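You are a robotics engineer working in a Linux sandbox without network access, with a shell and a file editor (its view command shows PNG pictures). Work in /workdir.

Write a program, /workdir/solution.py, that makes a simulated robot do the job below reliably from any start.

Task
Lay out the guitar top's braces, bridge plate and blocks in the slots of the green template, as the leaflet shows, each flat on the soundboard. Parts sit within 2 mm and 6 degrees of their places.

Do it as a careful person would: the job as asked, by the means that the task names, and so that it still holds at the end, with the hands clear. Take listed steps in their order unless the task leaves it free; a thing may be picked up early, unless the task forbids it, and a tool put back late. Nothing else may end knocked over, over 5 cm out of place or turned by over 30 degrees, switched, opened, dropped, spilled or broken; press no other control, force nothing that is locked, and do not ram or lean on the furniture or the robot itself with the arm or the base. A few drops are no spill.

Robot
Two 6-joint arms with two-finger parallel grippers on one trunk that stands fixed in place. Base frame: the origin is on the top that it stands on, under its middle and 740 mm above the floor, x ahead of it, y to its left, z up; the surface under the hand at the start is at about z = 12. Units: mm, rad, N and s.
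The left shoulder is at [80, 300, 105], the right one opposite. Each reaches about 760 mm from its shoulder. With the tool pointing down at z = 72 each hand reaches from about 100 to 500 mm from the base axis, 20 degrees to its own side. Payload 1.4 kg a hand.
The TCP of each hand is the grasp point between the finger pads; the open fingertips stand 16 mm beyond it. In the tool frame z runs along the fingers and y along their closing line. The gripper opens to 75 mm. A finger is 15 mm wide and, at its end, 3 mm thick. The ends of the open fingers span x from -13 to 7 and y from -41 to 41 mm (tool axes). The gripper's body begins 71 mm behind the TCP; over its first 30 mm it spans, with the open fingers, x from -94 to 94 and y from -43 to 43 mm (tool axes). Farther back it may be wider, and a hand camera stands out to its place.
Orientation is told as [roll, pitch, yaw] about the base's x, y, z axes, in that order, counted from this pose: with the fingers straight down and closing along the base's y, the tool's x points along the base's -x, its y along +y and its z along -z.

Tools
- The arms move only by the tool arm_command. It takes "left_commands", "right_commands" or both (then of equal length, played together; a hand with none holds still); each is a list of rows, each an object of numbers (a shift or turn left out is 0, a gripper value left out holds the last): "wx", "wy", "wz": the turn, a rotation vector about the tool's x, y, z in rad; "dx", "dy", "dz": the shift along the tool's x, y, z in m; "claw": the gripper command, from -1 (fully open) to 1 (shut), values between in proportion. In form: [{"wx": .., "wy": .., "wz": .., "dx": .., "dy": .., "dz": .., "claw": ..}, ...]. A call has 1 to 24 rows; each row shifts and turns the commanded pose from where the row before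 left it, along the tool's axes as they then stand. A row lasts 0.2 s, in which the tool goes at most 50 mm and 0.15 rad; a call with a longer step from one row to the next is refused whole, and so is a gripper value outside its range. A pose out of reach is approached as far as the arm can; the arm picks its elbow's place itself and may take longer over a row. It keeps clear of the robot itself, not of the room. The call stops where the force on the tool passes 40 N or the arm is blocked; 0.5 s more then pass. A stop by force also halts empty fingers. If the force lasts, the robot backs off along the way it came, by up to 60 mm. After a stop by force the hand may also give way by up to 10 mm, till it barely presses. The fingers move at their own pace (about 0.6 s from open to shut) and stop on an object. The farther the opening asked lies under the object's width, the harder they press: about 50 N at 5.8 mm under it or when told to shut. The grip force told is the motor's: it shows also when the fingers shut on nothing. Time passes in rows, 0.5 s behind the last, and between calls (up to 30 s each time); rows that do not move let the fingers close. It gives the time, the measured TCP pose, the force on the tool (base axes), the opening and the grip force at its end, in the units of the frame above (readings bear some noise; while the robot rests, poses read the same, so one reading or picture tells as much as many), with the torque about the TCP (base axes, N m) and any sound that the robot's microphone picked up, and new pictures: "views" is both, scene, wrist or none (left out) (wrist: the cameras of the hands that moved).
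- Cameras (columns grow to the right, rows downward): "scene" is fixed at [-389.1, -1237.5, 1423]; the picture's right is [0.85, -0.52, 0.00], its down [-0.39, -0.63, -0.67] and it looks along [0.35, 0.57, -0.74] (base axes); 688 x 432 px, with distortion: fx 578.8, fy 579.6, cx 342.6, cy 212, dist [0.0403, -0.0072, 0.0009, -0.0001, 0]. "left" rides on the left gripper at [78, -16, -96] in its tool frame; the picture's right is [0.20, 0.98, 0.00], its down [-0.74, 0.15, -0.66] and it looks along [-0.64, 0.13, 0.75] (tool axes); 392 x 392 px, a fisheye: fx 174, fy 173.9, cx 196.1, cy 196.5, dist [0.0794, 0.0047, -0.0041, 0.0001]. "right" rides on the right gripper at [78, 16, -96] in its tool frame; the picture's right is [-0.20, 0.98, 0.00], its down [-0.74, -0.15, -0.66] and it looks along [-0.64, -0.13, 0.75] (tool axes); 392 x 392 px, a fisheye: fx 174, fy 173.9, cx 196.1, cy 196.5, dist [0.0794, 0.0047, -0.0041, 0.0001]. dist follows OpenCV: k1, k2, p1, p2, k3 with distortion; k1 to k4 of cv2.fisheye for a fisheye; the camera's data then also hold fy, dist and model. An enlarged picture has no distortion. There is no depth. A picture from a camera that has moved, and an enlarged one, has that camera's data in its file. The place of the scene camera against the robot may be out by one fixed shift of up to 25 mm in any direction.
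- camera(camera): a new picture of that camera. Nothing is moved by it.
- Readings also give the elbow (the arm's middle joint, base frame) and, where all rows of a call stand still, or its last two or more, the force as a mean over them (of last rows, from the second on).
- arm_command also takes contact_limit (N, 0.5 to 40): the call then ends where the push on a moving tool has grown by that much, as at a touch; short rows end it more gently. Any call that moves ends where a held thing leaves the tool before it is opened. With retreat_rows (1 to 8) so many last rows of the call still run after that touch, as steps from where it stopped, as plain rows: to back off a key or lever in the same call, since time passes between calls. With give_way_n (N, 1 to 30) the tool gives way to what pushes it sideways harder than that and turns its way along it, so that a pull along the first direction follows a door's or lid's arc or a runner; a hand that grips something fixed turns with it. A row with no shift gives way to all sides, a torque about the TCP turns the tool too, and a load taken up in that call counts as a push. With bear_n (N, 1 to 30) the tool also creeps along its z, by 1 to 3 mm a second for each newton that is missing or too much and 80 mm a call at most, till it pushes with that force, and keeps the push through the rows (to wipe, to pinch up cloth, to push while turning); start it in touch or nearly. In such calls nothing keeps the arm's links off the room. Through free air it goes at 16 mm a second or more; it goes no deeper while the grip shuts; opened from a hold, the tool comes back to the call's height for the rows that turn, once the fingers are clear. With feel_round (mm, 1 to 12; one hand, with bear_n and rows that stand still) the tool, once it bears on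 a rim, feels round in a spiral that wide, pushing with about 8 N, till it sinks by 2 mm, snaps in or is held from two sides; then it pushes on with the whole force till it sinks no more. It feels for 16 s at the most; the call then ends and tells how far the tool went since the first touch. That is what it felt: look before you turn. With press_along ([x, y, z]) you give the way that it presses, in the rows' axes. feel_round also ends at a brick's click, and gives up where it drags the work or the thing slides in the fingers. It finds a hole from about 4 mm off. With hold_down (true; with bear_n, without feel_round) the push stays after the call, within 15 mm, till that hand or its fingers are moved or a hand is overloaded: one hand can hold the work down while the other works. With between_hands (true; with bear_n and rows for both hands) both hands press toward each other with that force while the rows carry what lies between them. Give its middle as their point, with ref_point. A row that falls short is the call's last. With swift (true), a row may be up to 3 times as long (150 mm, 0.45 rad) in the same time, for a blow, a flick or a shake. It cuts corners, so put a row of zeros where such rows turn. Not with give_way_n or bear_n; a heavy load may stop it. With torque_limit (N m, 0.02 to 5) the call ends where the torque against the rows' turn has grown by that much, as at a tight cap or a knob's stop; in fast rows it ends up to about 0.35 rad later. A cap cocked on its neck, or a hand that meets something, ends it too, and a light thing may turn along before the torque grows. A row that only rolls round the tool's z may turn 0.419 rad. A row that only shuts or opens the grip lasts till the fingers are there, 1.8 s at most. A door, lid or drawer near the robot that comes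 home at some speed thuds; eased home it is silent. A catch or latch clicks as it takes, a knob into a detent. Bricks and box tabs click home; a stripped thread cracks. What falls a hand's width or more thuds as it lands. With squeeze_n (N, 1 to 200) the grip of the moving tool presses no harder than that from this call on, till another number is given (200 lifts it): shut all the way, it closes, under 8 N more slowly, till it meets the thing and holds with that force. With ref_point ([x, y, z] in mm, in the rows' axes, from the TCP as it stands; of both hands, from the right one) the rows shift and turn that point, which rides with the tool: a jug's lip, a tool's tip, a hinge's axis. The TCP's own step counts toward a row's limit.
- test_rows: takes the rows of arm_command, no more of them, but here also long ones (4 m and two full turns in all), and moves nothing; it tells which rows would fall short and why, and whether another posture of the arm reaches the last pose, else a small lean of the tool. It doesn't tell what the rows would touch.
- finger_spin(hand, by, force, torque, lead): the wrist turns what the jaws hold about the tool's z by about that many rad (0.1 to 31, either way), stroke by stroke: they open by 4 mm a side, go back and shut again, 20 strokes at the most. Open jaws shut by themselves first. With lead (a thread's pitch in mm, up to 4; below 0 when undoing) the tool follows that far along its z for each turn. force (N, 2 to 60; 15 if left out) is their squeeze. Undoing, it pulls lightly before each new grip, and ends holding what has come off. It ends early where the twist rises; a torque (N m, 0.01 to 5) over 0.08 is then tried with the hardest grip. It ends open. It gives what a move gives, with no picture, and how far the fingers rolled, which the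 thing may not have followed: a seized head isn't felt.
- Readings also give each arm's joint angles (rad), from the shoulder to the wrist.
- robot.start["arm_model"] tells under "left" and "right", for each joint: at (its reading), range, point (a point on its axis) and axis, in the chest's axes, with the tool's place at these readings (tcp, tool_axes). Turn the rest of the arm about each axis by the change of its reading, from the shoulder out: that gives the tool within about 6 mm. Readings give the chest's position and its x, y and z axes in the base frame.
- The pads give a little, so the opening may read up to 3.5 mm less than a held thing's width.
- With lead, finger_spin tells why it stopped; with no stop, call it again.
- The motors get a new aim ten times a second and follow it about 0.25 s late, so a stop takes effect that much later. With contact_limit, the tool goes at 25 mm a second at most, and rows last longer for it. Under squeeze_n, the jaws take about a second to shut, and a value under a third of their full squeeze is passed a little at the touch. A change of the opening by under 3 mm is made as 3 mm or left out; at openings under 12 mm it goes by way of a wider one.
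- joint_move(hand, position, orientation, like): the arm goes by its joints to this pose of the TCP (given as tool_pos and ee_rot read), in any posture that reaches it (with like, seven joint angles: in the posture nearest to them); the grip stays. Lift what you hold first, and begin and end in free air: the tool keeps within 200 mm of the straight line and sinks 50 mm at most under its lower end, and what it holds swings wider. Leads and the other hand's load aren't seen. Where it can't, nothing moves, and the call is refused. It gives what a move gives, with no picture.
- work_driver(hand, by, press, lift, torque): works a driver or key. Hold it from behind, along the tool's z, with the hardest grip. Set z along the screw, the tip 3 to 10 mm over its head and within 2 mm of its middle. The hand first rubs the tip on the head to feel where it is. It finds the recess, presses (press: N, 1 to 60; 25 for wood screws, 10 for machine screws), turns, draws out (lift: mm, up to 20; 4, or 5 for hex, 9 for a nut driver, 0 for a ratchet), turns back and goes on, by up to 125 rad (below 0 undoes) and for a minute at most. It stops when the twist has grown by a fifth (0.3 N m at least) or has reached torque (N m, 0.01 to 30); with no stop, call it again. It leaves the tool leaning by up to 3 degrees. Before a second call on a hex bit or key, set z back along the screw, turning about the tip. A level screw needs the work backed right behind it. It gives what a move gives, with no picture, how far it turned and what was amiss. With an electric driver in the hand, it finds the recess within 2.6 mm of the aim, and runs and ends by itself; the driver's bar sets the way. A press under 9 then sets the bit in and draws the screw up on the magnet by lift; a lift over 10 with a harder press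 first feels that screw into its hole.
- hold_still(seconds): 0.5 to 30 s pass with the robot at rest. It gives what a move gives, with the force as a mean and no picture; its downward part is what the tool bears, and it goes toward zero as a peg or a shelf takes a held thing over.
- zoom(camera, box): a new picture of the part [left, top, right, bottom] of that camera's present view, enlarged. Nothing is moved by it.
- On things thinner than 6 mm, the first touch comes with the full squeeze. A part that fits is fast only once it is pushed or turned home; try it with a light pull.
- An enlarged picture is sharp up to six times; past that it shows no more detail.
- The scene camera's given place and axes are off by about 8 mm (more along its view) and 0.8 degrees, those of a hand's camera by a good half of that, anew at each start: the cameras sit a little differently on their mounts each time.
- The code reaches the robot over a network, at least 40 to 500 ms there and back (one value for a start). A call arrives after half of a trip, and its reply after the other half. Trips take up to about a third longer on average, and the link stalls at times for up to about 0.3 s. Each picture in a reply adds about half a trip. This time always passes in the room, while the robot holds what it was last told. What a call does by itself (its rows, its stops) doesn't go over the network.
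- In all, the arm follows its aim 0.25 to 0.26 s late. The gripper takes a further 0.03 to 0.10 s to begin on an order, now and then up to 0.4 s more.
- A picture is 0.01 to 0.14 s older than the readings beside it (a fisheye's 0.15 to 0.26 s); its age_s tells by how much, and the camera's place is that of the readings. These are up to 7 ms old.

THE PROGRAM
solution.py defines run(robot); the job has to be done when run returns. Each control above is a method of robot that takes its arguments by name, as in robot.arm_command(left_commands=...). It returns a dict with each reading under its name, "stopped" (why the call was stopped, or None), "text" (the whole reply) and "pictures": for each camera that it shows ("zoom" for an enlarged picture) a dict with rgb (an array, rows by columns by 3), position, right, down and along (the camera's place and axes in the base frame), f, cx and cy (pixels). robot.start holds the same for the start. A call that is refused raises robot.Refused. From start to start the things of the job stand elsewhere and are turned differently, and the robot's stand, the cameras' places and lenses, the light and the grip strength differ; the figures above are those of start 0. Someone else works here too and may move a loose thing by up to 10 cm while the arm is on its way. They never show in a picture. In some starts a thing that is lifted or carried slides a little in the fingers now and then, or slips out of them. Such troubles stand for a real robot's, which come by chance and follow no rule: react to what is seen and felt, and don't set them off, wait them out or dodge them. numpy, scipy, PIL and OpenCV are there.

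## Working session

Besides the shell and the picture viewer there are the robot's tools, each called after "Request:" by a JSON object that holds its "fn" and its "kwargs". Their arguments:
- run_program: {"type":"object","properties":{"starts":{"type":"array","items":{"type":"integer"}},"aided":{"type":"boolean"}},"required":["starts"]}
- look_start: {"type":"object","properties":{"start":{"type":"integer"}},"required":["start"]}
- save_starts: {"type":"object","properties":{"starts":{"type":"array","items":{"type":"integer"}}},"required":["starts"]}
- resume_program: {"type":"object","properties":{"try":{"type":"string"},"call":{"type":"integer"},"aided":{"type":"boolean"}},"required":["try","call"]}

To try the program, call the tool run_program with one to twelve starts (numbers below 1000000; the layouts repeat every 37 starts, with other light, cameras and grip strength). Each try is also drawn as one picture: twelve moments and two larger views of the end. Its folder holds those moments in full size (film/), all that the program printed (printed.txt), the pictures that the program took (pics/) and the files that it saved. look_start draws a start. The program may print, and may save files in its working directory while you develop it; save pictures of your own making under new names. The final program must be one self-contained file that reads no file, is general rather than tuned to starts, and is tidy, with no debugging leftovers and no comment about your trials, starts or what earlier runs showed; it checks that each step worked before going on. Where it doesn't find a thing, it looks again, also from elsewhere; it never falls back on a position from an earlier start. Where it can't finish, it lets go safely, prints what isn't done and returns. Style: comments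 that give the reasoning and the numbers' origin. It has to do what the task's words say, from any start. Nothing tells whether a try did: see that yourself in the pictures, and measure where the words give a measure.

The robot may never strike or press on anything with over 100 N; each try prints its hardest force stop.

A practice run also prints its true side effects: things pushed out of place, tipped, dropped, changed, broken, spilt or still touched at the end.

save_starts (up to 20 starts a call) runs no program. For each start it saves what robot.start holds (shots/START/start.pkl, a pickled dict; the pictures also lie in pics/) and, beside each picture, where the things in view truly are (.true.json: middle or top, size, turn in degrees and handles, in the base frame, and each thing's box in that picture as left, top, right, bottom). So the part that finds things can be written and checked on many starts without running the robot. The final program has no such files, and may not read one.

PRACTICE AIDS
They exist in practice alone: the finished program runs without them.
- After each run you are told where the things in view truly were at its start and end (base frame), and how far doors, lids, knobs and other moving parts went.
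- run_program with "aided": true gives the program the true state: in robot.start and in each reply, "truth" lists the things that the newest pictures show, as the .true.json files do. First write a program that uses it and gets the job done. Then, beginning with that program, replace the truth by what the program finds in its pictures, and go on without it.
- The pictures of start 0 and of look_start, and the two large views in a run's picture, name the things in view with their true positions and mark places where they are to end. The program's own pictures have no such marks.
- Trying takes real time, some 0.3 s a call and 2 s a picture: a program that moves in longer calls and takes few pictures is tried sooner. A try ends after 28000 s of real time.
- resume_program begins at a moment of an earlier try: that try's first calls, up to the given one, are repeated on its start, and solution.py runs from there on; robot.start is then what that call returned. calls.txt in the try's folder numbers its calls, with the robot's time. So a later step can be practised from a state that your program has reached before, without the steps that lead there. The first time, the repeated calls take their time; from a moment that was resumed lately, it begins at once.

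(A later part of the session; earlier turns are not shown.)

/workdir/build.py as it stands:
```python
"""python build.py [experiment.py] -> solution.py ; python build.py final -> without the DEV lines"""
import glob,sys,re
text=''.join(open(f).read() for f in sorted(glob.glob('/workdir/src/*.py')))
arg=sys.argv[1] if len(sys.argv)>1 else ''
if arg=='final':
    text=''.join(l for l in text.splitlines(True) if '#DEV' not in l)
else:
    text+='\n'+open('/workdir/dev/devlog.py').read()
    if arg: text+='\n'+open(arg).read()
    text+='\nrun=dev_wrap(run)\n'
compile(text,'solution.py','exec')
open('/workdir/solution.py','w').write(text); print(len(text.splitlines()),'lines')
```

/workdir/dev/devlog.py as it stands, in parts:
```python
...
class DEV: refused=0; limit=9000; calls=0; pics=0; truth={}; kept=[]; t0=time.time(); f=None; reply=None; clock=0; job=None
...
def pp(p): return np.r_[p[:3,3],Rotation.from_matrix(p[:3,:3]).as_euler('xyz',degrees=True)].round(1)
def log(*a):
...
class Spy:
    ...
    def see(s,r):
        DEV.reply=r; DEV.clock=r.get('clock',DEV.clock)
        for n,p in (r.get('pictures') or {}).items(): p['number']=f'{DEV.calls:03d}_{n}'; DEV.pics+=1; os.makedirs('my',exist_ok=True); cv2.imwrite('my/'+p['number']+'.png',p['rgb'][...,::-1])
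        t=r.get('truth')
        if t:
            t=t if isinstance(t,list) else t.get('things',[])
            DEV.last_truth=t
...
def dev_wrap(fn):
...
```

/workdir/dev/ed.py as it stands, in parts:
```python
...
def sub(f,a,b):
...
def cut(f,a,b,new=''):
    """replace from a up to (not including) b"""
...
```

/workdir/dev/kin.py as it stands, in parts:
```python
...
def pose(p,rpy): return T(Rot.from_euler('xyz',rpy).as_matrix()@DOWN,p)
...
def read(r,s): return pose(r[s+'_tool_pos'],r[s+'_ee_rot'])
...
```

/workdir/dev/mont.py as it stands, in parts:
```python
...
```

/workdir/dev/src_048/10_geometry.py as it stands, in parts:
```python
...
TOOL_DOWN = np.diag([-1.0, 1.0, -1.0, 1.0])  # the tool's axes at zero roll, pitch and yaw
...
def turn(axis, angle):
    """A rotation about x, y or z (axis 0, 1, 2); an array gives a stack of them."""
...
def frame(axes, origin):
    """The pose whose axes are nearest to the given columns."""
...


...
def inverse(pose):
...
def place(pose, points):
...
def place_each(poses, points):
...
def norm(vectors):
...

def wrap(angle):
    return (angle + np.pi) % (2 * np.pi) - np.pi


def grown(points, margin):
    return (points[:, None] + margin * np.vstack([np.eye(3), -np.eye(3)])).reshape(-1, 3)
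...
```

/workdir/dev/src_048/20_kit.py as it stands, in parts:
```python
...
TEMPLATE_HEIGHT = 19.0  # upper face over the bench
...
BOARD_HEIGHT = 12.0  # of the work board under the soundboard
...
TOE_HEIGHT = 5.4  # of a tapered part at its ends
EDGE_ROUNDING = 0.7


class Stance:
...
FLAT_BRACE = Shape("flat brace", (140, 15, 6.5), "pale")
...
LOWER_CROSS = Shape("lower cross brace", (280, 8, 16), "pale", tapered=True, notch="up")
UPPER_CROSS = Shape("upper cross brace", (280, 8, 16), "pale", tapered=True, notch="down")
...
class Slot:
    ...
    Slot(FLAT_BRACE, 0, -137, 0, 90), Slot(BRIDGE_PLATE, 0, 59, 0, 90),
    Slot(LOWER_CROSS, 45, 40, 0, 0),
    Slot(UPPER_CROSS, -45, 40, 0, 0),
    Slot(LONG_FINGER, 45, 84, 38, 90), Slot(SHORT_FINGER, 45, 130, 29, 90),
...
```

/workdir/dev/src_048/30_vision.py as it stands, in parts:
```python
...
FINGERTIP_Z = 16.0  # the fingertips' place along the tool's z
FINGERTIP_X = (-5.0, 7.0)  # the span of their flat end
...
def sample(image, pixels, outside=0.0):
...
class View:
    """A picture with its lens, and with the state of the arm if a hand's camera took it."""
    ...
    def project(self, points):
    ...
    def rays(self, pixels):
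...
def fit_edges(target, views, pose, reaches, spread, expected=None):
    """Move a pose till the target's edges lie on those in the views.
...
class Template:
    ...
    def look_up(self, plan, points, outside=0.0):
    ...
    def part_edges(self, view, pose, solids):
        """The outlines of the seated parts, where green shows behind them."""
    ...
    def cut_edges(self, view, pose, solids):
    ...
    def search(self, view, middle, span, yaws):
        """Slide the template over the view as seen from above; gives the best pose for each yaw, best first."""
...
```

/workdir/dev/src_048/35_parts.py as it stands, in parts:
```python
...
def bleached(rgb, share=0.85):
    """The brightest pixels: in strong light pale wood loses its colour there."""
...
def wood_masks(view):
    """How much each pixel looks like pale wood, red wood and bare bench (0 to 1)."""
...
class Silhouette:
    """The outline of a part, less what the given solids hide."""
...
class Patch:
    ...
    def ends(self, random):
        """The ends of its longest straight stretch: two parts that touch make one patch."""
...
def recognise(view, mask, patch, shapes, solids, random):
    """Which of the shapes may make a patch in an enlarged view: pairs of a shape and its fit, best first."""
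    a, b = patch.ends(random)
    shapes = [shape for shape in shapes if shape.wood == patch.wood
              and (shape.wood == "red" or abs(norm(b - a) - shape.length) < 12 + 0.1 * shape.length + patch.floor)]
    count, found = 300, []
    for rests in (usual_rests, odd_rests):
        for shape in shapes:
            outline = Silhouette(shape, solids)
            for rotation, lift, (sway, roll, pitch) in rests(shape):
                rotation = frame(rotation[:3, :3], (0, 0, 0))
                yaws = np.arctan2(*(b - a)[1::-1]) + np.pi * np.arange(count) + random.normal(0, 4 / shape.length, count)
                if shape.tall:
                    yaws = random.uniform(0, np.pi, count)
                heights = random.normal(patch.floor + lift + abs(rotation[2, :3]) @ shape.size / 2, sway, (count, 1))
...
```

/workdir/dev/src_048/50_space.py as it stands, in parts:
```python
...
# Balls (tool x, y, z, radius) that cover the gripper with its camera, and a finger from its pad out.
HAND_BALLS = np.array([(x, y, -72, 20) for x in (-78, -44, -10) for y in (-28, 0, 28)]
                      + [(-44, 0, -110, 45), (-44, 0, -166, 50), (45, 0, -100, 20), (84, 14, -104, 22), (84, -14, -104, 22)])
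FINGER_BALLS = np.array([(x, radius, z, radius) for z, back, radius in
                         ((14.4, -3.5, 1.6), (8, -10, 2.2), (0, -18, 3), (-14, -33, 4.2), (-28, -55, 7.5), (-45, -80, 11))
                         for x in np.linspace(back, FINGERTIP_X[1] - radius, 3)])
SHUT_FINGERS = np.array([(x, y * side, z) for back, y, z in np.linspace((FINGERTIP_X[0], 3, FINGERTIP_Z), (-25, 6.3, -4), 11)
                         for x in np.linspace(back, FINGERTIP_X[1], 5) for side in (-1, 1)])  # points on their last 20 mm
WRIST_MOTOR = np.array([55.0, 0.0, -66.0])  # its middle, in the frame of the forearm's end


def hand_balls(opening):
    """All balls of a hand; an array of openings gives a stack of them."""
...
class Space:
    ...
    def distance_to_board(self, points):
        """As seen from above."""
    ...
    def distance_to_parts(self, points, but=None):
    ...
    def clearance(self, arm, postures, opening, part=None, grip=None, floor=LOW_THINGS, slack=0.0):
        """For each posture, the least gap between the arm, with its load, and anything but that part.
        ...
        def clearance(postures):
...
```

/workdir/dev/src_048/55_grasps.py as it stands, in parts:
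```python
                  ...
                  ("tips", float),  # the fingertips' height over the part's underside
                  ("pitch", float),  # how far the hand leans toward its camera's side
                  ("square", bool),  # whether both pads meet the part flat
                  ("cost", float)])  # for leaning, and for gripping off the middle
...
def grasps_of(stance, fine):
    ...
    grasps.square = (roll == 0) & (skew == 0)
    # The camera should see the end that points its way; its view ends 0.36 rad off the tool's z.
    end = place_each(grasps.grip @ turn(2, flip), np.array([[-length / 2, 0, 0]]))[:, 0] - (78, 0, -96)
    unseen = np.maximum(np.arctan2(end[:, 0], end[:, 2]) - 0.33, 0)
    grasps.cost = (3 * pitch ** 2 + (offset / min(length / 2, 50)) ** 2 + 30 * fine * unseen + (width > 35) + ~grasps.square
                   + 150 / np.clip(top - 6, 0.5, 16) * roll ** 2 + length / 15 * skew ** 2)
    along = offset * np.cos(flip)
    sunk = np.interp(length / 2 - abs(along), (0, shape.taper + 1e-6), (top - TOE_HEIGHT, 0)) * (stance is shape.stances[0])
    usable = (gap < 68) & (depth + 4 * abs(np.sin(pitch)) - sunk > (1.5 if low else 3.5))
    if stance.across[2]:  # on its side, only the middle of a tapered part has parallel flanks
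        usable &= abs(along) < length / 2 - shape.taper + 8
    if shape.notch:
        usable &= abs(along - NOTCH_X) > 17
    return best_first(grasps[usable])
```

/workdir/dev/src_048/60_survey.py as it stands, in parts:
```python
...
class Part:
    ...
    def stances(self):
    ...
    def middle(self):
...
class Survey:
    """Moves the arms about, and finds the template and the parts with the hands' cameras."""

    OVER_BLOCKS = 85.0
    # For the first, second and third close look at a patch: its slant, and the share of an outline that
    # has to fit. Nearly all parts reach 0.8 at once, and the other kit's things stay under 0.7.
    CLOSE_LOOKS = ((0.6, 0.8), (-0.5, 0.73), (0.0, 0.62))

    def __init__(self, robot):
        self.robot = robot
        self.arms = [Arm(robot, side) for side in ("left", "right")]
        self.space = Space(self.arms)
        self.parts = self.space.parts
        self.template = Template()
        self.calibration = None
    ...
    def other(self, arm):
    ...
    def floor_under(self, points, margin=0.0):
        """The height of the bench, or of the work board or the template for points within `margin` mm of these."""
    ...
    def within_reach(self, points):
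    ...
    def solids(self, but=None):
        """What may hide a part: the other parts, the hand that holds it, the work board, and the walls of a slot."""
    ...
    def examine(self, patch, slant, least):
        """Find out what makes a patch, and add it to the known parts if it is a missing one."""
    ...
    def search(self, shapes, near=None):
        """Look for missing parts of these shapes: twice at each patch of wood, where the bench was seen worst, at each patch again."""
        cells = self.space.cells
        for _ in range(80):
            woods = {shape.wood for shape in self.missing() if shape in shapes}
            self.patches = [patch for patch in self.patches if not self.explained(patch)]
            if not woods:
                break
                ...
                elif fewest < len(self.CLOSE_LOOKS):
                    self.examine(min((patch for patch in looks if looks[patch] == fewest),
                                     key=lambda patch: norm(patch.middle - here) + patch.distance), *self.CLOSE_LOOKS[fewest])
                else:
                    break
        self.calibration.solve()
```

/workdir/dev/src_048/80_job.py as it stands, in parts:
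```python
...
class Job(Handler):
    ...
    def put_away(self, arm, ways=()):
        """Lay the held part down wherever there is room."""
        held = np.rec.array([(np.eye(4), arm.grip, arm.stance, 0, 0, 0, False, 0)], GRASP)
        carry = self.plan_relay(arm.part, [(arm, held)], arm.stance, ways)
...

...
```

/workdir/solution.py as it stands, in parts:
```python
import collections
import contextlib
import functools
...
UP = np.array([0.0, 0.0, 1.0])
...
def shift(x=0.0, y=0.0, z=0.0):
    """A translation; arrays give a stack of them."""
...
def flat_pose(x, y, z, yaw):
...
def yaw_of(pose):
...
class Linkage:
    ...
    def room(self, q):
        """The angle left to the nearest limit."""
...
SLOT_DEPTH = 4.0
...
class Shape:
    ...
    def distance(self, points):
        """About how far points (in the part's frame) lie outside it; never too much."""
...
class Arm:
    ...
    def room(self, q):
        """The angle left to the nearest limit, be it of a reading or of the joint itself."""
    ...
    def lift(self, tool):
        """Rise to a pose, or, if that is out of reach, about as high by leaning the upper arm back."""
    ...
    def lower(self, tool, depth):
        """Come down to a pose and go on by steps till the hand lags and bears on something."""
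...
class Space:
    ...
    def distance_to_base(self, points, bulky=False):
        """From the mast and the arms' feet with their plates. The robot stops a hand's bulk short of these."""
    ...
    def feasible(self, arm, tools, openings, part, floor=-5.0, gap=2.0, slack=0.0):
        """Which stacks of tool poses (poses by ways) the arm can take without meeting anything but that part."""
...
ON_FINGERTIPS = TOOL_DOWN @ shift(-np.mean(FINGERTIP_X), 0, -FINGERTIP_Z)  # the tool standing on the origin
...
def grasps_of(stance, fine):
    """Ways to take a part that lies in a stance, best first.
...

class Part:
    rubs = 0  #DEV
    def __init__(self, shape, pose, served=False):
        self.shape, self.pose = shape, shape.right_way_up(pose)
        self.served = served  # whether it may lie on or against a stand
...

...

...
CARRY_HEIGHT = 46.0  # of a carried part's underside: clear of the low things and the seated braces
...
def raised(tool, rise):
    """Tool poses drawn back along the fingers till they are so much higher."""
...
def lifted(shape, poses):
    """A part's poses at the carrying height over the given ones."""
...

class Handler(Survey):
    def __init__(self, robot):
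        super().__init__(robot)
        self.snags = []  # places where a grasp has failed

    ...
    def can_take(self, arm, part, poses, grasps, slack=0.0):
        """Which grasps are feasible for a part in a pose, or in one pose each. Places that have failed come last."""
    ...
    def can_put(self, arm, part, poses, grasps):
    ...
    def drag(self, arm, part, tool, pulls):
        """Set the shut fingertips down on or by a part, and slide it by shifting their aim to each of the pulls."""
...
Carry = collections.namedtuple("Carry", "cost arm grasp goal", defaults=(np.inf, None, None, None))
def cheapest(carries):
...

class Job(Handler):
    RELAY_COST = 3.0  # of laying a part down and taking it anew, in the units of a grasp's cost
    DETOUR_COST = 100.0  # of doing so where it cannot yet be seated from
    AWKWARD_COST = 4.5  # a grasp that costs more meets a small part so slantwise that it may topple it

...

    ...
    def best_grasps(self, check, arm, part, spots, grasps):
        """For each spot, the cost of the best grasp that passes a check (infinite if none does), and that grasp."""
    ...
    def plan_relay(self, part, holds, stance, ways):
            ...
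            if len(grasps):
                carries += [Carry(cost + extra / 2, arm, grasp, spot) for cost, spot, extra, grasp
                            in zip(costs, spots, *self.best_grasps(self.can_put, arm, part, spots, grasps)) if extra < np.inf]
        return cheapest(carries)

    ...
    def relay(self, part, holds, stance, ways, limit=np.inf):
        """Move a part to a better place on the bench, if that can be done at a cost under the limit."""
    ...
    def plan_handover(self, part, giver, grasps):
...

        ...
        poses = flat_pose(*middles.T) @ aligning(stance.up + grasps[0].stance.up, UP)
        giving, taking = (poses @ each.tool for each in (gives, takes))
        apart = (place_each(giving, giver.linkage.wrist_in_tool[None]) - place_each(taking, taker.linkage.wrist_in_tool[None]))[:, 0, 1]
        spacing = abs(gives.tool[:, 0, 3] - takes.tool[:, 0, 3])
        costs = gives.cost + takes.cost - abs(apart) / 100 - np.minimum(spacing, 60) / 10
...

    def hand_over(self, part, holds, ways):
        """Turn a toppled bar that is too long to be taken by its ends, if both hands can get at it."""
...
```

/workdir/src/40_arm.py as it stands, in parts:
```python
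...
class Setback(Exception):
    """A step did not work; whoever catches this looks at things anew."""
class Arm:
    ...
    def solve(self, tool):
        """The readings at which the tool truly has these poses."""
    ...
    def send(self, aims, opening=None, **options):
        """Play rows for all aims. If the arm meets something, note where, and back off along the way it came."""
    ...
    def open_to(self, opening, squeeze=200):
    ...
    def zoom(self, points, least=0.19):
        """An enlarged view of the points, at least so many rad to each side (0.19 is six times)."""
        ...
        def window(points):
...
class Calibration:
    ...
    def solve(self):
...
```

```bash
cd /workdir; python build.py final; cp solution.py dev/final_before_tidy.py; python -c "import pyflakes" ; python -c "import black"; python - <<'E'
import ast,re,collections
t=open('solution.py').read()
L=t.splitlines()
for n in (100,110,120,125,130,135,140): print(n,sum(len(l)>n for l in L))
tree=ast.parse(t)
names=collections.Counter(re.findall(r'[A-Za-z_]\w*',t))
for node in ast.walk(tree):
    if isinstance(node,(ast.FunctionDef,ast.ClassDef)) and names[node.name]<2: print('unused def',node.name)
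    if isinstance(node,ast.FunctionDef):
        used={n.id for n in ast.walk(node) if isinstance(n,ast.Name) and isinstance(n.ctx,ast.Load)}
        stored={n.id for n in ast.walk(node) if isinstance(n,ast.Name) and isinstance(n.ctx,ast.Store)}
        for a in node.args.args:
            if a.arg not in used and a.arg!='self': print('unused arg',node.name,a.arg)
        for s in stored-used:
            if s!='_': print('unused local',node.name,s)
for node in tree.body:
    if isinstance(node,ast.Assign):
        for n in ast.walk(node.targets[0]):
            if isinstance(n,ast.Name) and names[n.id]<2: print('unused const',n.id)
    if isinstance(node,(ast.Import,ast.ImportFrom)):
        for a in node.names:
            if names[(a.asname or a.name).split('.')[0]]<2: print('unused import',a.name)
st={n.attr for n in ast.walk(tree) if isinstance(n,ast.Attribute) and isinstance(n.ctx,ast.Store)}
ld={n.attr for n in ast.walk(tree) if isinstance(n,ast.Attribute) and isinstance(n.ctx,ast.Load)}
print('attrs never read',st-ld)
meth={f.name for c in tree.body if isinstance(c,ast.ClassDef) for f in c.body if isinstance(f,ast.FunctionDef)}
print('methods never used',meth-ld)
E
grep -n "squeeze" solution.py; grep -ln "wrap(" dev/*.py | head
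```

```text
2422 lines
100 333
110 181
120 62
125 31
130 10
135 3
140 0
unused def wrap
unused def run
attrs never read {'agree', 'pitch'}
methods never used set()
1052:    def open_to(self, opening, squeeze=200):
1053:        self.send([self.aim] * 3, opening, squeeze_n=squeeze)
1389:    farther: the hand may roll over the part or stand askew to it, and the squeeze turns it straight.
dev/devlog.py
dev/final_before_tidy.py
dev/t33.pyTraceback (most recent call last):
  File "<string>", line 1, in <module>
    import pyflakes
ModuleNotFoundError: No module named 'pyflakes'
Traceback (most recent call last):
  File "<string>", line 1, in <module>
    import black
ModuleNotFoundError: No module named 'black'
```

```bash
cd /workdir; grep -v '#DEV' /dev/null; for f in src/*.py; do awk -v f=$(basename $f | cut -c1-2) 'length($0)>120 && $0 !~ /#DEV/ {print f":"NR": "$0}' $f; done; grep -n "wrap(" dev/devlog.py; grep -n "\.agree\|\.pitch\|\.points" src/*.py dev/devlog.py dev/lib.py | grep -v "patch\|self.points" | cut -c1-170; cat dev/ed.py
```

```text
20:74:         self.stances = [stance for stance in stances if max(stance.width, stance.height) < 68]  # the gripper opens to 75
30:164:     profiles = np.mean([sample(view.rgb, lines + normals[:, None, ::-1] * [aside, -aside]) for aside in (-1.3, 0, 1.3)], 0)
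30:257:             inner, outer = (sample(shade, view.project(place(tool, (points + sign * outward)[1::4, None] + shifts)), np.nan)
30:286:         *slots, hole, sheet = (cv2.fillPoly(np.zeros((500, 500), np.uint8), [(rim - self.PLAN_CORNER).round().astype(np.int32)], 1) > 0
30:297:         return [np.vstack(entries) for entries in zip(self.cut_edges(view, pose, solids), *self.part_edges(view, pose, solids))]
30:331:         ground = np.stack([*np.meshgrid(middle[0] + steps, middle[1] + steps), np.full((len(steps),) * 2, TEMPLATE_HEIGHT)], -1)
30:353:                 fit = max(fit, fit_edges(self, views, start, (12, 8, 5, 3, 1.5, 1), spread, guess), key=lambda f: f.share)
35:36:     usual_hue, usual_warmth = (np.median(hue[bench]), np.median(warm[bench])) if bench.mean() > 0.1 else (-0.04, view.bench_warmth)
35:71:         inner, outer = (sample(mask, view.project(place_each(poses, points + way * outward))) for way in (-reach, reach))
35:91:                 start = self.search(views[-1], wood_masks(views[-1])[self.shape.wood], starts, np.divide(wider, 2), random)
35:130:     """How a part mostly lies: as a rotation, a height over the floor, and a doubt of that height, of roll and of pitch."""
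35:132:         doubts = [(2, 0.005, 0.02), (2, 0.4, 0.02)] if shape is FLAT_BRACE else [(2, 0.005, 0.005)]  # it may lean on its stand
35:142:     return [(turn(0, roll), 5, (4, 0.25, 10 / shape.length)) for roll in np.radians([0, 0, 30, 60, 90, 90, 120, 150, 180])]
35:161:                 yaws = np.arctan2(*(b - a)[1::-1]) + np.pi * np.arange(count) + random.normal(0, 4 / shape.length, count)
35:168:                 spread = (np.array([(2.5, 2.5, sway), (roll / 2, pitch / 2, 4 / shape.length)]) @ abs(rotation[:3, :3])).ravel()
35:189:             rgb = sample(view.rgb, view.project(place(pose, [[(x + step, y, z) for step in steps] for y, z in lines]))).mean(0)
40:42:         read = frame(Rotation.from_euler("xyz", reply[f"{self.side}_ee_rot"]).as_matrix(), reply[f"{self.side}_tool_pos"])
40:191:         wanted = middle + np.array([[-1], [1]]) * np.clip(0.55 * max(high - low), least * np.hypot(1, norm(middle)), 1.3)
40:193:         box = least_squares(lambda box: (window(lens.eye + lens.rays(box[[[0, 1], [0, 3], [2, 1], [2, 3]]])) - wanted).ravel(),
40:215:     SPREAD = np.array([0.02, 0.012, 0.012, 0.04, 0.04, 0.04, 8, 4, 2, 0.01, 0.025, 0.001, 0.2, 0.2, 0.2, 0.006, 0.006, 0.006])
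50:9:                       + [(-44, 0, -110, 45), (-44, 0, -166, 50), (45, 0, -100, 20), (84, 14, -104, 22), (84, -14, -104, 22)])
50:11:                          ((14.4, -3.5, 1.6), (8, -10, 2.2), (0, -18, 3), (-14, -33, 4.2), (-28, -55, 7.5), (-45, -80, 11))
50:13: SHUT_FINGERS = np.array([(x, y * side, z) for back, y, z in np.linspace((FINGERTIP_X[0], 3, FINGERTIP_Z), (-25, 6.3, -4), 11)
50:14:                          for x in np.linspace(back, FINGERTIP_X[1], 5) for side in (-1, 1)])  # points on their last 20 mm
50:102:         self.distances = distance_transform_edt(self.levels >= tops[..., None], (self.CELL, self.CELL, self.LAYER)) - self.CELL / 2
50:154:         low = np.minimum(self.distance_to_parts(points, part), np.where(bulky, points[..., 2] - self.look_up(self.heights, points), np.inf))
50:183:             mixes = self.random.uniform(size=(count, 1)) + self.random.normal(0, scatter, (count, 4))[:, [0, 1, 1, 1, 2, 3]]
50:202:                         if (clearance(np.linspace(nodes[a], nodes[b], steps)) < np.linspace(margins[a], margins[b], steps)).any():
50:221:         cost = 3 * norm(ways - toward) + 3 * abs(np.log(spans / distance)) + 0.25 * norm(postures - arm.q) + 30 * outside
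55:59:     grasps.cost = (3 * pitch ** 2 + (offset / min(length / 2, 50)) ** 2 + 30 * fine * unseen + (width > 35) + ~grasps.square
55:62:     sunk = np.interp(length / 2 - abs(along), (0, shape.taper + 1e-6), (top - TOE_HEIGHT, 0)) * (stance is shape.stances[0])
60:164:         return np.select([beyond < margin, self.space.distance_to_board(points) < margin], [TEMPLATE_HEIGHT, BOARD_HEIGHT])
60:191:                 masks["pale"][board] *= (view.rgb[board, 1] > 1.2 * np.median(view.rgb[board, 1])) | bleached(view.rgb, 0.93)[board]
60:192:             plain |= board | (self.template.look_up(self.template.within_green, place(inverse(self.template_pose), top)) > 2)
60:199:             seeds = distance_transform_edt(new) > np.maximum(1, 1.2 / mm_per_pixel) * pinned  # less the slivers along edges
60:327:             seen = fit_edges(Silhouette(part.shape, self.solids()), [view], part.pose, (4, 2, 1), (0.1, 3, 1, 0.01, 0.01, 0.01))
60:344:         """Look for missing parts of these shapes: twice at each patch of wood, where the bench was seen worst, at each patch again."""
60:355:             on_bench = self.within_reach(cells) & ((distance_transform_edt(~self.space.bare) < 6) | (self.floor_under(cells) > 0))
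60:365:                                      key=lambda patch: norm(patch.middle - here) + patch.distance), *self.CLOSE_LOOKS[fewest])
70:115:         underside = place(part.pose @ inverse(stance.pose), place(stance.pose @ grasp.tool, FINGERTIP_Z * UP) * [1, 0, 0])
70:117:         if underside[2] > floors.max() + 6 or not arm.lower(shift(z=floors.max() + 4 - planned) @ tool, np.ptp(floors) + 9):
70:122:         if part.level and abs(beneath + rise - underside[2]) < 4 and beneath < TEMPLATE_HEIGHT:  # there it may hang into a slot
70:163:         arm.lift(lifted(shape, arm.tool @ arm.grip) @ inverse(arm.grip) if grasp.square else raised(arm.tool, CARRY_HEIGHT))
70:186:         ends = np.array([part.corners[x == last].mean(0) - 4 * np.sign(last) * part.pose[:3, 0] for last in (x.min(), x.max())])
70:188:         behind, pull, lean, aside, spin = self.random.uniform((8, 30, 0.3, -0.6, -1.6), (25, 70, 1, 0.6, 1.6), (count, 5)).T
70:189:         tips = flat_pose(*(self.random.choice(ends, count) - np.outer(behind, inward)).T, np.arctan2(*-inward[1::-1]) + aside)
70:194:         rows = np.flatnonzero((np.minimum(self.space.distance_to_parts(outlines, part), self.space.distance_to_board(outlines)).min(1) > 8)
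70:221:         tools = shift(*place(part.pose, spot)) @ turn(2, yaw_of(seat) + np.radians([90, -90, 45, 135, -45, -135])) @ ON_FINGERTIPS
70:226:             for tool in tools[self.space.feasible(arm, [tools, raised(tools, CARRY_HEIGHT + 6)], np.zeros(len(tools)), part)]:
70:259:         if shape is not UPPER_CROSS and arm.lower(seat @ shift(-3 * end, -2 * side, SLOT_DEPTH + 3) @ inverse(arm.grip), 7):
70:312:         return min((self.template_pose @ seat for seat in slot.seats), key=lambda seat: norm(seat[:3, 0] - part.pose[:3, 0]))
80:17:     return grasps[np.unique(np.geomspace(1, len(grasps), count).round().astype(int)) - 1] if len(grasps) > count else grasps
80:78:         """Find holds on a part, closer to tall things if need be. Where all are awkward, draw it nearer and give None."""
80:93:         vacated = (part.lowest < 4 and not part.served) & (part.shape.distance(place(inverse(part.pose), cells + 3 * UP)) < 18)
80:95:                                   space.distance_to_board(cells), space.distance_to_parts(cells, part), space.distance_to_base(cells)])
80:97:         handy = (170 < reach) & (reach < 560) & (norm(cells) > 175) & (cells[..., 0] > 20)  # and not close to the robot's body
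80:131:                             in zip(costs, spots, *self.best_grasps(self.can_put, arm, part, spots, grasps)) if extra < np.inf]
80:169:         gives, takes = (self.random.choice(each[each.square], count).view(np.recarray) for each in (grasps, grasps_of(stance, False)))
80:173:         apart = (place_each(giving, giver.linkage.wrist_in_tool[None]) - place_each(taking, taker.linkage.wrist_in_tool[None]))[:, 0, 1]
80:177:         rows = rows[self.can_put(giver, part, poses[rows], gives[rows]) & self.can_take(taker, part, poses[rows], takes[rows])]
80:202:         direct = cheapest(Carry(grasp.cost, arm, grasp, seat) for arm, grasps, seat in ways if stance.upright and not part.served
80:210:                                              or self.hand_over(part, holds, ways) or self.relay(part, holds, stance, ways)):
40:def dev_wrap(fn):
91:        if t: log('FOUND',p.shape.name,(p.middle-t.middle).round(),round(np.degrees(wrap(yaw_of(p.pose)-yaw_of(t.pose)))),pp(p.pose)[3:5])
src/55_grasps.py:54:    grasps.stance, grasps.opening, grasps.tips, grasps.pitch = stance, opening, tips, pitch
src/60_survey.py:138:                    view = arm.zoom(place(pose, self.template.points), least=0.5)
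src/60_survey.py:261:            view = arm.zoom(grown(np.vstack([wide.points, ends]) if spare else wide.points, 12))
src/80_job.py:146:            log('plan relay', part.shape.name, limit, carry.cost, carry.arm.side, carry.grasp.square, carry.grasp.cost, carry.grasp.pitch, carry.grasp.s
import glob
def sub(f,a,b):
    f=glob.glob(f'/workdir/src/{f}*')[0] if f[0].isdigit() else f
    s=open(f).read(); assert s.count(a)>=1,(f,a); open(f,'w').write(s.replace(a,b,1))
def cut(f,a,b,new=''):
    """replace from a up to (not including) b"""
    f=glob.glob(f'/workdir/src/{f}*')[0] if f[0].isdigit() else f
    s=open(f).read(); i=s.index(a); j=s.index(b,i+1) if b else len(s); open(f,'w').write(s[:i]+new+s[j:])
```

```bash
cd /workdir; diff -rq src dev/src_048; PYTHONPATH=dev python - <<'E'
from ed import *
sub('10','''def wrap(angle):
    return (angle + np.pi) % (2 * np.pi) - np.pi


''','')
sub('/workdir/dev/devlog.py','def dev_wrap(fn):','def wrap(angle): return (angle + np.pi) % (2 * np.pi) - np.pi\ndef dev_wrap(fn):')
sub('20','''        self.stances = [stance for stance in stances if max(stance.width, stance.height) < 68]  # the gripper opens to 75
''','''        self.stances = [stance for stance in stances if max(stance.width, stance.height) < WIDEST_GRIP]
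''')
sub('20','''EDGE_ROUNDING = 0.7
''','''EDGE_ROUNDING = 0.7
WIDEST_GRIP = 68.0  # the gripper opens to 75 mm, and each finger needs some room
''')
sub('55','(gap < 68)','(gap < WIDEST_GRIP)')
sub('20','''    Slot(LOWER_CROSS, 45, 40, 0, 0),
    Slot(UPPER_CROSS, -45, 40, 0, 0),''','''    Slot(LOWER_CROSS, 45, 40, 0, 0), Slot(UPPER_CROSS, -45, 40, 0, 0),''')
sub('30','''    profiles = np.mean([sample(view.rgb, lines + normals[:, None, ::-1] * [aside, -aside]) for aside in (-1.3, 0, 1.3)], 0)
''','''    along = normals[:, None, ::-1] * [1, -1]
    profiles = np.mean([sample(view.rgb, lines + aside * along) for aside in (-1.3, 0, 1.3)], 0)
''')
sub('30','''            inner, outer = (sample(shade, view.project(place(tool, (points + sign * outward)[1::4, None] + shifts)), np.nan)
                            for sign in (-0.9, 0.9))
''','''            probes = ((points + sign * outward)[1::4, None] + shifts for sign in (-0.9, 0.9))
            inner, outer = (sample(shade, view.project(place(tool, probe)), np.nan) for probe in probes)
''')
sub('30','''        *slots, hole, sheet = (cv2.fillPoly(np.zeros((500, 500), np.uint8), [(rim - self.PLAN_CORNER).round().astype(np.int32)], 1) > 0
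                               for rim in self.rims)
''','''        polygons = [(rim - self.PLAN_CORNER).round().astype(np.int32) for rim in self.rims]
        *slots, hole, sheet = (cv2.fillPoly(np.zeros((500, 500), np.uint8), [polygon], 1) > 0 for polygon in polygons)
''')
sub('30','''        return [np.vstack(entries) for entries in zip(self.cut_edges(view, pose, solids), *self.part_edges(view, pose, solids))]
''','''        groups = [self.cut_edges(view, pose, solids), *self.part_edges(view, pose, solids)]
        return [np.vstack(entries) for entries in zip(*groups)]
''')
sub('30','''        ground = np.stack([*np.meshgrid(middle[0] + steps, middle[1] + steps), np.full((len(steps),) * 2, TEMPLATE_HEIGHT)], -1)
''','''        x, y = np.meshgrid(middle[0] + steps, middle[1] + steps)
        ground = np.stack([x, y, np.full(x.shape, TEMPLATE_HEIGHT)], -1)
''')
sub('30','''                fit = max(fit, fit_edges(self, views, start, (12, 8, 5, 3, 1.5, 1), spread, guess), key=lambda f: f.share)
''','''                other = fit_edges(self, views, start, (12, 8, 5, 3, 1.5, 1), spread, guess)
                fit = other if other.share > fit.share else fit
''')
sub('35','''    usual_hue, usual_warmth = (np.median(hue[bench]), np.median(warm[bench])) if bench.mean() > 0.1 else (-0.04, view.bench_warmth)
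''','''    usual_hue, usual_warmth = -0.04, view.bench_warmth
    if bench.mean() > 0.1:
        usual_hue, usual_warmth = np.median(hue[bench]), np.median(warm[bench])
''')
sub('35','''        inner, outer = (sample(mask, view.project(place_each(poses, points + way * outward))) for way in (-reach, reach))
''','''        inner, outer = (sample(mask, view.project(place_each(poses, points + way * outward)))
                        for way in (-reach, reach))
''')
sub('35','''                start = self.search(views[-1], wood_masks(views[-1])[self.shape.wood], starts, np.divide(wider, 2), random)
''','''                mask = wood_masks(views[-1])[self.shape.wood]
                start = self.search(views[-1], mask, starts, np.divide(wider, 2), random)
''')
sub('35','''    """How a part mostly lies: as a rotation, a height over the floor, and a doubt of that height, of roll and of pitch."""''',
'''    """How a part mostly lies: a rotation, a height over the floor, and the doubts of height, roll and pitch."""''')
sub('35','''        doubts = [(2, 0.005, 0.02), (2, 0.4, 0.02)] if shape is FLAT_BRACE else [(2, 0.005, 0.005)]  # it may lean on its stand
''','''        # The narrow flat brace may have slid off its stand and lean against it.
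        doubts = [(2, 0.005, 0.02), (2, 0.4, 0.02)] if shape is FLAT_BRACE else [(2, 0.005, 0.005)]
''')
sub('35','''    return [(turn(0, roll), 5, (4, 0.25, 10 / shape.length)) for roll in np.radians([0, 0, 30, 60, 90, 90, 120, 150, 180])]
''','''    rolls = np.radians([0, 0, 30, 60, 90, 90, 120, 150, 180])
    return [(turn(0, roll), 5, (4, 0.25, 10 / shape.length)) for roll in rolls]
''')
sub('35','''    count, found = 300, []
''','''    count, heading, found = 300, np.arctan2(b[1] - a[1], b[0] - a[0]), []
''')
sub('35','''yaws = np.arctan2(*(b - a)[1::-1]) + np.pi''','''yaws = heading + np.pi''')
sub('35','''                spread = (np.array([(2.5, 2.5, sway), (roll / 2, pitch / 2, 4 / shape.length)]) @ abs(rotation[:3, :3])).ravel()
''','''                spread = np.array([(2.5, 2.5, sway), (roll / 2, pitch / 2, 4 / shape.length)])
                spread = (spread @ abs(rotation[:3, :3])).ravel()
''')
sub('40','''        read = frame(Rotation.from_euler("xyz", reply[f"{self.side}_ee_rot"]).as_matrix(), reply[f"{self.side}_tool_pos"])
        self.q = self.linkage.solve(read @ TOOL_DOWN)
''','''        axes = Rotation.from_euler("xyz", reply[f"{self.side}_ee_rot"]).as_matrix()
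        self.q = self.linkage.solve(frame(axes, reply[f"{self.side}_tool_pos"]) @ TOOL_DOWN)
''')
sub('40','''    def open_to(self, opening, squeeze=200):
        self.send([self.aim] * 3, opening, squeeze_n=squeeze)
''','''    def open_to(self, opening):
        self.send([self.aim] * 3, opening, squeeze_n=200)  # solid wood bears the full squeeze
''')
cut('40','''        wanted = middle + np.array([[-1], [1]])''','''        log('box\'''','''        half = np.clip(0.55 * max(high - low), least * np.hypot(1, norm(middle)), 1.3)
        wanted = np.array([middle - half, middle + half])

        def misfit(box):
            corners = box[[[0, 1], [0, 3], [2, 1], [2, 3]]]
            return (window(lens.eye + lens.rays(corners)) - wanted).ravel()

        centre, size = lens.project(place(lens.pose, (*middle, 1))), lens.size[0]
        box = least_squares(misfit, np.clip(np.r_[centre - 8, centre + 8], 1, size - 1), bounds=(0, size)).x
''')
sub('40','''        return View(self.robot.zoom(camera=self.side, box=box.tolist())["pictures"]["zoom"], self)
''','''        try:
            return View(self.robot.zoom(camera=self.side, box=box.tolist())["pictures"]["zoom"], self)
        except self.robot.Refused as refusal:
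            raise Setback(f"no enlarged view: {refusal}") from refusal
''')
sub('40','''    SPREAD = np.array([0.02, 0.012, 0.012, 0.04, 0.04, 0.04, 8, 4, 2, 0.01, 0.025, 0.001, 0.2, 0.2, 0.2, 0.006, 0.006, 0.006])
''','''    SPREAD = np.array([0.02, 0.012, 0.012, 0.04, 0.04, 0.04,
                       8, 4, 2, 0.01, 0.025, 0.001,
                       0.2, 0.2, 0.2, 0.006, 0.006, 0.006])
''')
E
python build.py
```

```text
2584 lines
```

```bash
cd /workdir; PYTHONPATH=dev python - <<'E'
from ed import *
cut('50','HAND_BALLS = np.array(','WRIST_MOTOR =','''HAND_BALLS = np.array([(x, y, -72, 20) for x in (-78, -44, -10) for y in (-28, 0, 28)]
                      + [(-44, 0, -110, 45), (-44, 0, -166, 50)]
                      + [(45, 0, -100, 20), (84, 14, -104, 22), (84, -14, -104, 22)])
FINGER_BALLS = np.array([(x, radius, z, radius)
                         for z, back, radius in ((14.4, -3.5, 1.6), (8, -10, 2.2), (0, -18, 3),
                                                 (-14, -33, 4.2), (-28, -55, 7.5), (-45, -80, 11))
                         for x in np.linspace(back, FINGERTIP_X[1] - radius, 3)])
SHUT_FINGERS = np.array([(x, y * side, z)  # points on their last 20 mm
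                         for back, y, z in np.linspace((FINGERTIP_X[0], 3, FINGERTIP_Z), (-25, 6.3, -4), 11)
                         for x in np.linspace(back, FINGERTIP_X[1], 5) for side in (-1, 1)])
''')
sub('50','''        self.distances = distance_transform_edt(self.levels >= tops[..., None], (self.CELL, self.CELL, self.LAYER)) - self.CELL / 2
''','''        free = self.levels >= tops[..., None]
        self.distances = distance_transform_edt(free, (self.CELL, self.CELL, self.LAYER)) - self.CELL / 2
''')
sub('50','''        low = np.minimum(self.distance_to_parts(points, part), np.where(bulky, points[..., 2] - self.look_up(self.heights, points), np.inf))
''','''        above = np.where(bulky, points[..., 2] - self.look_up(self.heights, points), np.inf)
        low = np.minimum(self.distance_to_parts(points, part), above)
''')
sub('50','''            mixes = self.random.uniform(size=(count, 1)) + self.random.normal(0, scatter, (count, 4))[:, [0, 1, 1, 1, 2, 3]]
            nodes = ends[0] + np.clip(mixes, 0, 1) * (ends[1] - ends[0])
''','''            mixes = self.random.uniform(size=(count, 1)) + self.random.normal(0, scatter, (count, 4))
            nodes = ends[0] + np.clip(mixes, 0, 1)[:, [0, 1, 1, 1, 2, 3]] * (ends[1] - ends[0])  # the bends go together
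''')
sub('50','''                        if (clearance(np.linspace(nodes[a], nodes[b], steps)) < np.linspace(margins[a], margins[b], steps)).any():
''','''                        gaps = clearance(np.linspace(nodes[a], nodes[b], steps))
                        if (gaps < np.linspace(margins[a], margins[b], steps)).any():
''')
sub('50','''        cost = 3 * norm(ways - toward) + 3 * abs(np.log(spans / distance)) + 0.25 * norm(postures - arm.q) + 30 * outside
''','''        cost = (3 * norm(ways - toward) + 3 * abs(np.log(spans / distance))
                + 0.25 * norm(postures - arm.q) + 30 * outside)
''')
sub('55','''    grasps.cost = (3 * pitch ** 2 + (offset / min(length / 2, 50)) ** 2 + 30 * fine * unseen + (width > 35) + ~grasps.square
                   + 150 / np.clip(top - 6, 0.5, 16) * roll ** 2 + length / 15 * skew ** 2)
''','''    grasps.cost = (3 * pitch ** 2 + (offset / min(length / 2, 50)) ** 2 + 30 * fine * unseen + (width > 35)
                   + ~grasps.square + 150 / np.clip(top - 6, 0.5, 16) * roll ** 2 + length / 15 * skew ** 2)
''')
sub('55','''    sunk = np.interp(length / 2 - abs(along), (0, shape.taper + 1e-6), (top - TOE_HEIGHT, 0)) * (stance is shape.stances[0])
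''','''    drop = top - TOE_HEIGHT if stance is shape.stances[0] else 0.0  # of the flank's top toward the ends
    sunk = np.interp(length / 2 - abs(along), (0, shape.taper + 1e-6), (drop, 0))
''')
sub('55','''                  ("pitch", float),  # how far the hand leans toward its camera's side
''','')
sub('55','''    grasps.stance, grasps.opening, grasps.tips, grasps.pitch = stance, opening, tips, pitch
''','''    grasps.stance, grasps.opening, grasps.tips = stance, opening, tips
''')
sub('80','carry.grasp.cost, carry.grasp.pitch,','carry.grasp.cost, pp(carry.grasp.tool),')
sub('80','arm.stance, 0, 0, 0, False, 0)','arm.stance, 0, 0, False, 0)')
sub('60','''        return np.select([beyond < margin, self.space.distance_to_board(points) < margin], [TEMPLATE_HEIGHT, BOARD_HEIGHT])
''','''        on_board = self.space.distance_to_board(points) < margin
        return np.select([beyond < margin, on_board], [TEMPLATE_HEIGHT, BOARD_HEIGHT])
''')
sub('60','''                masks["pale"][board] *= (view.rgb[board, 1] > 1.2 * np.median(view.rgb[board, 1])) | bleached(view.rgb, 0.93)[board]
            plain |= board | (self.template.look_up(self.template.within_green, place(inverse(self.template_pose), top)) > 2)
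''','''                brighter = view.rgb[board, 1] > 1.2 * np.median(view.rgb[board, 1])
                masks["pale"][board] *= brighter | bleached(view.rgb, 0.93)[board]
            green = self.template.look_up(self.template.within_green, place(inverse(self.template_pose), top)) > 2
            plain |= board | green
''')
sub('60','''            seeds = distance_transform_edt(new) > np.maximum(1, 1.2 / mm_per_pixel) * pinned  # less the slivers along edges
''','''            seeds = distance_transform_edt(new) > np.maximum(1, 1.2 / mm_per_pixel) * pinned  # less slivers at edges
''')
sub('60','''            seen = fit_edges(Silhouette(part.shape, self.solids()), [view], part.pose, (4, 2, 1), (0.1, 3, 1, 0.01, 0.01, 0.01))
''','''            outline = Silhouette(part.shape, self.solids())
            seen = fit_edges(outline, [view], part.pose, (4, 2, 1), (0.1, 3, 1, 0.01, 0.01, 0.01))
''')
sub('60','''        """Look for missing parts of these shapes: twice at each patch of wood, where the bench was seen worst, at each patch again."""
''','''        """Look for missing parts of these shapes.

        Look twice at each patch of wood, then where the bench was seen worst, then at each patch again.
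        """
''')
sub('60','''            on_bench = self.within_reach(cells) & ((distance_transform_edt(~self.space.bare) < 6) | (self.floor_under(cells) > 0))
''','''            on_bench = (distance_transform_edt(~self.space.bare) < 6) | (self.floor_under(cells) > 0)
            on_bench &= self.within_reach(cells)
''')
sub('60','''                    self.examine(min((patch for patch in looks if looks[patch] == fewest),
                                     key=lambda patch: norm(patch.middle - here) + patch.distance), *self.CLOSE_LOOKS[fewest])
''','''                    nearest = min((patch for patch in looks if looks[patch] == fewest),
                                  key=lambda patch: norm(patch.middle - here) + patch.distance)
                    self.examine(nearest, *self.CLOSE_LOOKS[fewest])
''')
sub('60','''    # For the first, second and third close look at a patch: its slant, and the share of an outline that
    # has to fit. Nearly all parts reach 0.8 at once, and the other kit's things stay under 0.7.
''','''    # For the first, second and third close look at a patch: its slant, and the share of an outline that
    # has to fit. The first is strict, to keep other kits' things out; later ones allow for shade and glare.
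''')
E
python build.py
```

```text
2600 lines
```

```bash
cd /workdir; PYTHONPATH=dev python - <<'E'
from ed import *
sub('70','''        underside = place(part.pose @ inverse(stance.pose), place(stance.pose @ grasp.tool, FINGERTIP_Z * UP) * [1, 0, 0])
''','''        between = place(stance.pose @ grasp.tool, FINGERTIP_Z * UP)
        underside = place(part.pose @ inverse(stance.pose), between * [1, 0, 0])  # of the part, between the fingers
''')
sub('70','''        if underside[2] > floors.max() + 6 or not arm.lower(shift(z=floors.max() + 4 - planned) @ tool, np.ptp(floors) + 9):
''','''        above = shift(z=floors.max() + 4 - planned) @ tool
        if underside[2] > floors.max() + 6 or not arm.lower(above, np.ptp(floors) + 9):
''')
sub('70','''        if part.level and abs(beneath + rise - underside[2]) < 4 and beneath < TEMPLATE_HEIGHT:  # there it may hang into a slot
''','''        # A level part lies on that floor, but on the template it may hang into a slot.
        if part.level and abs(beneath + rise - underside[2]) < 4 and beneath < TEMPLATE_HEIGHT:
''')
sub('70','''        arm.lift(lifted(shape, arm.tool @ arm.grip) @ inverse(arm.grip) if grasp.square else raised(arm.tool, CARRY_HEIGHT))
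''','''        straight_up = lifted(shape, arm.tool @ arm.grip) @ inverse(arm.grip)
        arm.lift(straight_up if grasp.square else raised(arm.tool, CARRY_HEIGHT))
''')
sub('70','''        ends = np.array([part.corners[x == last].mean(0) - 4 * np.sign(last) * part.pose[:3, 0] for last in (x.min(), x.max())])
        ends[:, 2], count = part.lowest, 20000
        behind, pull, lean, aside, spin = self.random.uniform((8, 30, 0.3, -0.6, -1.6), (25, 70, 1, 0.6, 1.6), (count, 5)).T
        tips = flat_pose(*(self.random.choice(ends, count) - np.outer(behind, inward)).T, np.arctan2(*-inward[1::-1]) + aside)
''','''        ends = np.array([part.corners[x == last].mean(0) - 4 * np.sign(last) * part.pose[:3, 0]
                         for last in (x.min(), x.max())])
        ends[:, 2], count = part.lowest, 20000
        ranges = np.transpose([(8, 25), (30, 70), (0.3, 1), (-0.6, 0.6), (-1.6, 1.6)])
        behind, pull, lean, aside, spin = self.random.uniform(*ranges, (count, 5)).T
        places = self.random.choice(ends, count) - np.outer(behind, inward)
        tips = flat_pose(*places.T, np.arctan2(-inward[1], -inward[0]) + aside)
''')
sub('70','''        rows = np.flatnonzero((np.minimum(self.space.distance_to_parts(outlines, part), self.space.distance_to_board(outlines)).min(1) > 8)
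                              & (part.shape.distance(place_each(inverse(part.pose) @ tools, SHUT_FINGERS)).min(1) > 3))
''','''        room = np.minimum(self.space.distance_to_parts(outlines, part), self.space.distance_to_board(outlines))
        gaps = part.shape.distance(place_each(inverse(part.pose) @ tools, SHUT_FINGERS))
        rows = np.flatnonzero((room.min(1) > 8) & (gaps.min(1) > 3))
''')
sub('70','''        tools = shift(*place(part.pose, spot)) @ turn(2, yaw_of(seat) + np.radians([90, -90, 45, 135, -45, -135])) @ ON_FINGERTIPS
''','''        yaws = yaw_of(seat) + np.radians([90, -90, 45, 135, -45, -135])
        tools = shift(*place(part.pose, spot)) @ turn(2, yaws) @ ON_FINGERTIPS
''')
sub('70','''            for tool in tools[self.space.feasible(arm, [tools, raised(tools, CARRY_HEIGHT + 6)], np.zeros(len(tools)), part)]:
                return self.drag(arm, part, tool, pulls - 2 * UP)
''','''            good = self.space.feasible(arm, [tools, raised(tools, CARRY_HEIGHT + 6)], np.zeros(len(tools)), part)
            if good.any():
                return self.drag(arm, part, tools[good][0], pulls - 2 * UP)
''')
sub('70','''        if shape is not UPPER_CROSS and arm.lower(seat @ shift(-3 * end, -2 * side, SLOT_DEPTH + 3) @ inverse(arm.grip), 7):
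''','''        askew = seat @ shift(-3 * end, -2 * side, SLOT_DEPTH + 3)
        if shape is not UPPER_CROSS and arm.lower(askew @ inverse(arm.grip), 7):
''')
sub('70','''        return min((self.template_pose @ seat for seat in slot.seats), key=lambda seat: norm(seat[:3, 0] - part.pose[:3, 0]))
''','''        seats = [self.template_pose @ seat for seat in slot.seats]
        return min(seats, key=lambda seat: norm(seat[:3, 0] - part.pose[:3, 0]))
''')
sub('70','''class Handler(Survey):
    def __init__''','''class Handler(Survey):
    """The single steps of handling a part. Each checks itself, and raises a Setback if it has not worked."""

    def __init__''')
sub('60','''class Part:
    rubs = 0  #DEV
''','''class Part:
    """A part of the kit that was found, with its pose in the base frame."""

''')
sub('80','''class Job(Handler):
''','''class Job(Handler):
    """Decides which hand takes which part where."""

''')
sub('80','''    return grasps[np.unique(np.geomspace(1, len(grasps), count).round().astype(int)) - 1] if len(grasps) > count else grasps
''','''    if len(grasps) <= count:
        return grasps
    return grasps[np.unique(np.geomspace(1, len(grasps), count).round().astype(int)) - 1]
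''')
sub('80','''        """Find holds on a part, closer to tall things if need be. Where all are awkward, draw it nearer and give None."""''',
'''        """Holds on a part, closer to tall things if need be. Where all are awkward, draw it nearer and give None."""''')
sub('80','''        vacated = (part.lowest < 4 and not part.served) & (part.shape.distance(place(inverse(part.pose), cells + 3 * UP)) < 18)
''','''        vacated = part.shape.distance(place(inverse(part.pose), cells + 3 * UP)) < 18
        vacated &= part.lowest < 4 and not part.served
''')
sub('80','''                                  space.distance_to_board(cells), space.distance_to_parts(cells, part), space.distance_to_base(cells)])
''','''                                  space.distance_to_board(cells), space.distance_to_parts(cells, part),
                                  space.distance_to_base(cells)])
''')
sub('80','''        handy = (170 < reach) & (reach < 560) & (norm(cells) > 175) & (cells[..., 0] > 20)  # and not close to the robot's body
''','''        handy = (170 < reach) & (reach < 560) & (norm(cells) > 175) & (cells[..., 0] > 20)  # and clear of the mast
''')
sub('80','''                carries += [Carry(cost + extra / 2, arm, grasp, spot) for cost, spot, extra, grasp
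                            in zip(costs, spots, *self.best_grasps(self.can_put, arm, part, spots, grasps)) if extra < np.inf]
''','''                extras, best = self.best_grasps(self.can_put, arm, part, spots, grasps)
                carries += [Carry(cost + extra / 2, arm, grasp, spot)
                            for cost, extra, grasp, spot in zip(costs, extras, best, spots) if extra < np.inf]
''')
sub('80','''        gives, takes = (self.random.choice(each[each.square], count).view(np.recarray) for each in (grasps, grasps_of(stance, False)))
''','''        gives, takes = (self.random.choice(each[each.square], count).view(np.recarray)
                        for each in (grasps, grasps_of(stance, False)))
''')
sub('80','''        giving, taking = (poses @ each.tool for each in (gives, takes))
        apart = (place_each(giving, giver.linkage.wrist_in_tool[None]) - place_each(taking, taker.linkage.wrist_in_tool[None]))[:, 0, 1]
''','''        wrists = [place_each(poses @ each.tool, arm.linkage.wrist_in_tool[None])[:, 0]
                  for arm, each in ((giver, gives), (taker, takes))]
        apart = (wrists[0] - wrists[1])[:, 1]
''')
sub('80','''        rows = rows[self.can_put(giver, part, poses[rows], gives[rows]) & self.can_take(taker, part, poses[rows], takes[rows])]
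''','''        rows = rows[self.can_put(giver, part, poses[rows], gives[rows])
                    & self.can_take(taker, part, poses[rows], takes[rows])]
''')
sub('80','''        direct = cheapest(Carry(grasp.cost, arm, grasp, seat) for arm, grasps, seat in ways if stance.upright and not part.served
''','''        direct = cheapest(Carry(grasp.cost, arm, grasp, seat)
                          for arm, grasps, seat in ways if stance.upright and not part.served
''')
sub('80','''                                             or self.hand_over(part, holds, ways) or self.relay(part, holds, stance, ways)):
''','''                                             or self.hand_over(part, holds, ways)
                                             or self.relay(part, holds, stance, ways)):
''')
sub('10','import collections\n','''"""Lay out a guitar top's braces, bridge plate and blocks in the slots of the green template.

The slots leave half a mm of play, while the soft arms err by several mm and degrees. So the program

1. finds where each hand's camera sits by looking at the fingers, looks all round for free space, and
   calibrates both arms on the template;
2. finds each part by its wood's colour, and tells which it is by fitting the kit's outlines to enlarged views;
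3. takes the parts in the leaflet's order. One that no hand can seat from where it lies is first laid down
   at a handier place, raked nearer, or set upright;
4. sees the held part and its slot in the same pictures, and works the part in along the slot's walls;
5. looks at each seated part from two sides, and at all of them again at the end.

A step that has not worked raises a Setback. The hands are then freed, and the part is looked for anew.
"""

import collections
''')
E
grep -n "fit\.points\|fit\.agree\|f\.points\|f\.agree" src/*.py dev/devlog.py dev/lib.py | cut -c1-160
python build.py final; awk 'length($0)>120{print NR": "$0}' solution.py; python build.py
```

```text
src/30_vision.py:138:        self.pose, self.points, self.agree, self.information, self.error = pose, points, agree, information, error
src/30_vision.py:283:        self.points, self.ways, self.outward = samples[:, :3], samples[:, 3:6], samples[:, 6:9]
src/30_vision.py:314:        sight = place(inverse(pose), view.eye) - self.points
src/30_vision.py:317:        points = self.points - np.outer(facing > 0, SLOT_DEPTH * UP)
src/35_parts.py:106:        self.points = view.on_level(pixels[::len(pixels) // 400 + 1], floor + (7 if wood == "pale" else 20))
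src/35_parts.py:107:        self.middle = self.points.mean(0)
src/35_parts.py:113:        return np.median(norm(self.points[::4, None] - other.points[::4]).min(1)) if self.wood == other.wood else np.inf
src/35_parts.py:117:        a, b = self.points[random.integers(len(self.points), size=(2, 80))]
src/35_parts.py:118:        near = norm(np.cross(self.points[:, None] - a, unit(b - a))) < (11 if self.wood == "pale" else 40)
src/35_parts.py:119:        points = self.points[near[:, (near.sum(0) * (norm(b - a) > 5)).argmax()]]
2498 lines
902:             rgb = sample(view.rgb, view.project(place(pose, [[(x + step, y, z) for step in steps] for y, z in lines]))).mean(0)
2642 lines
```

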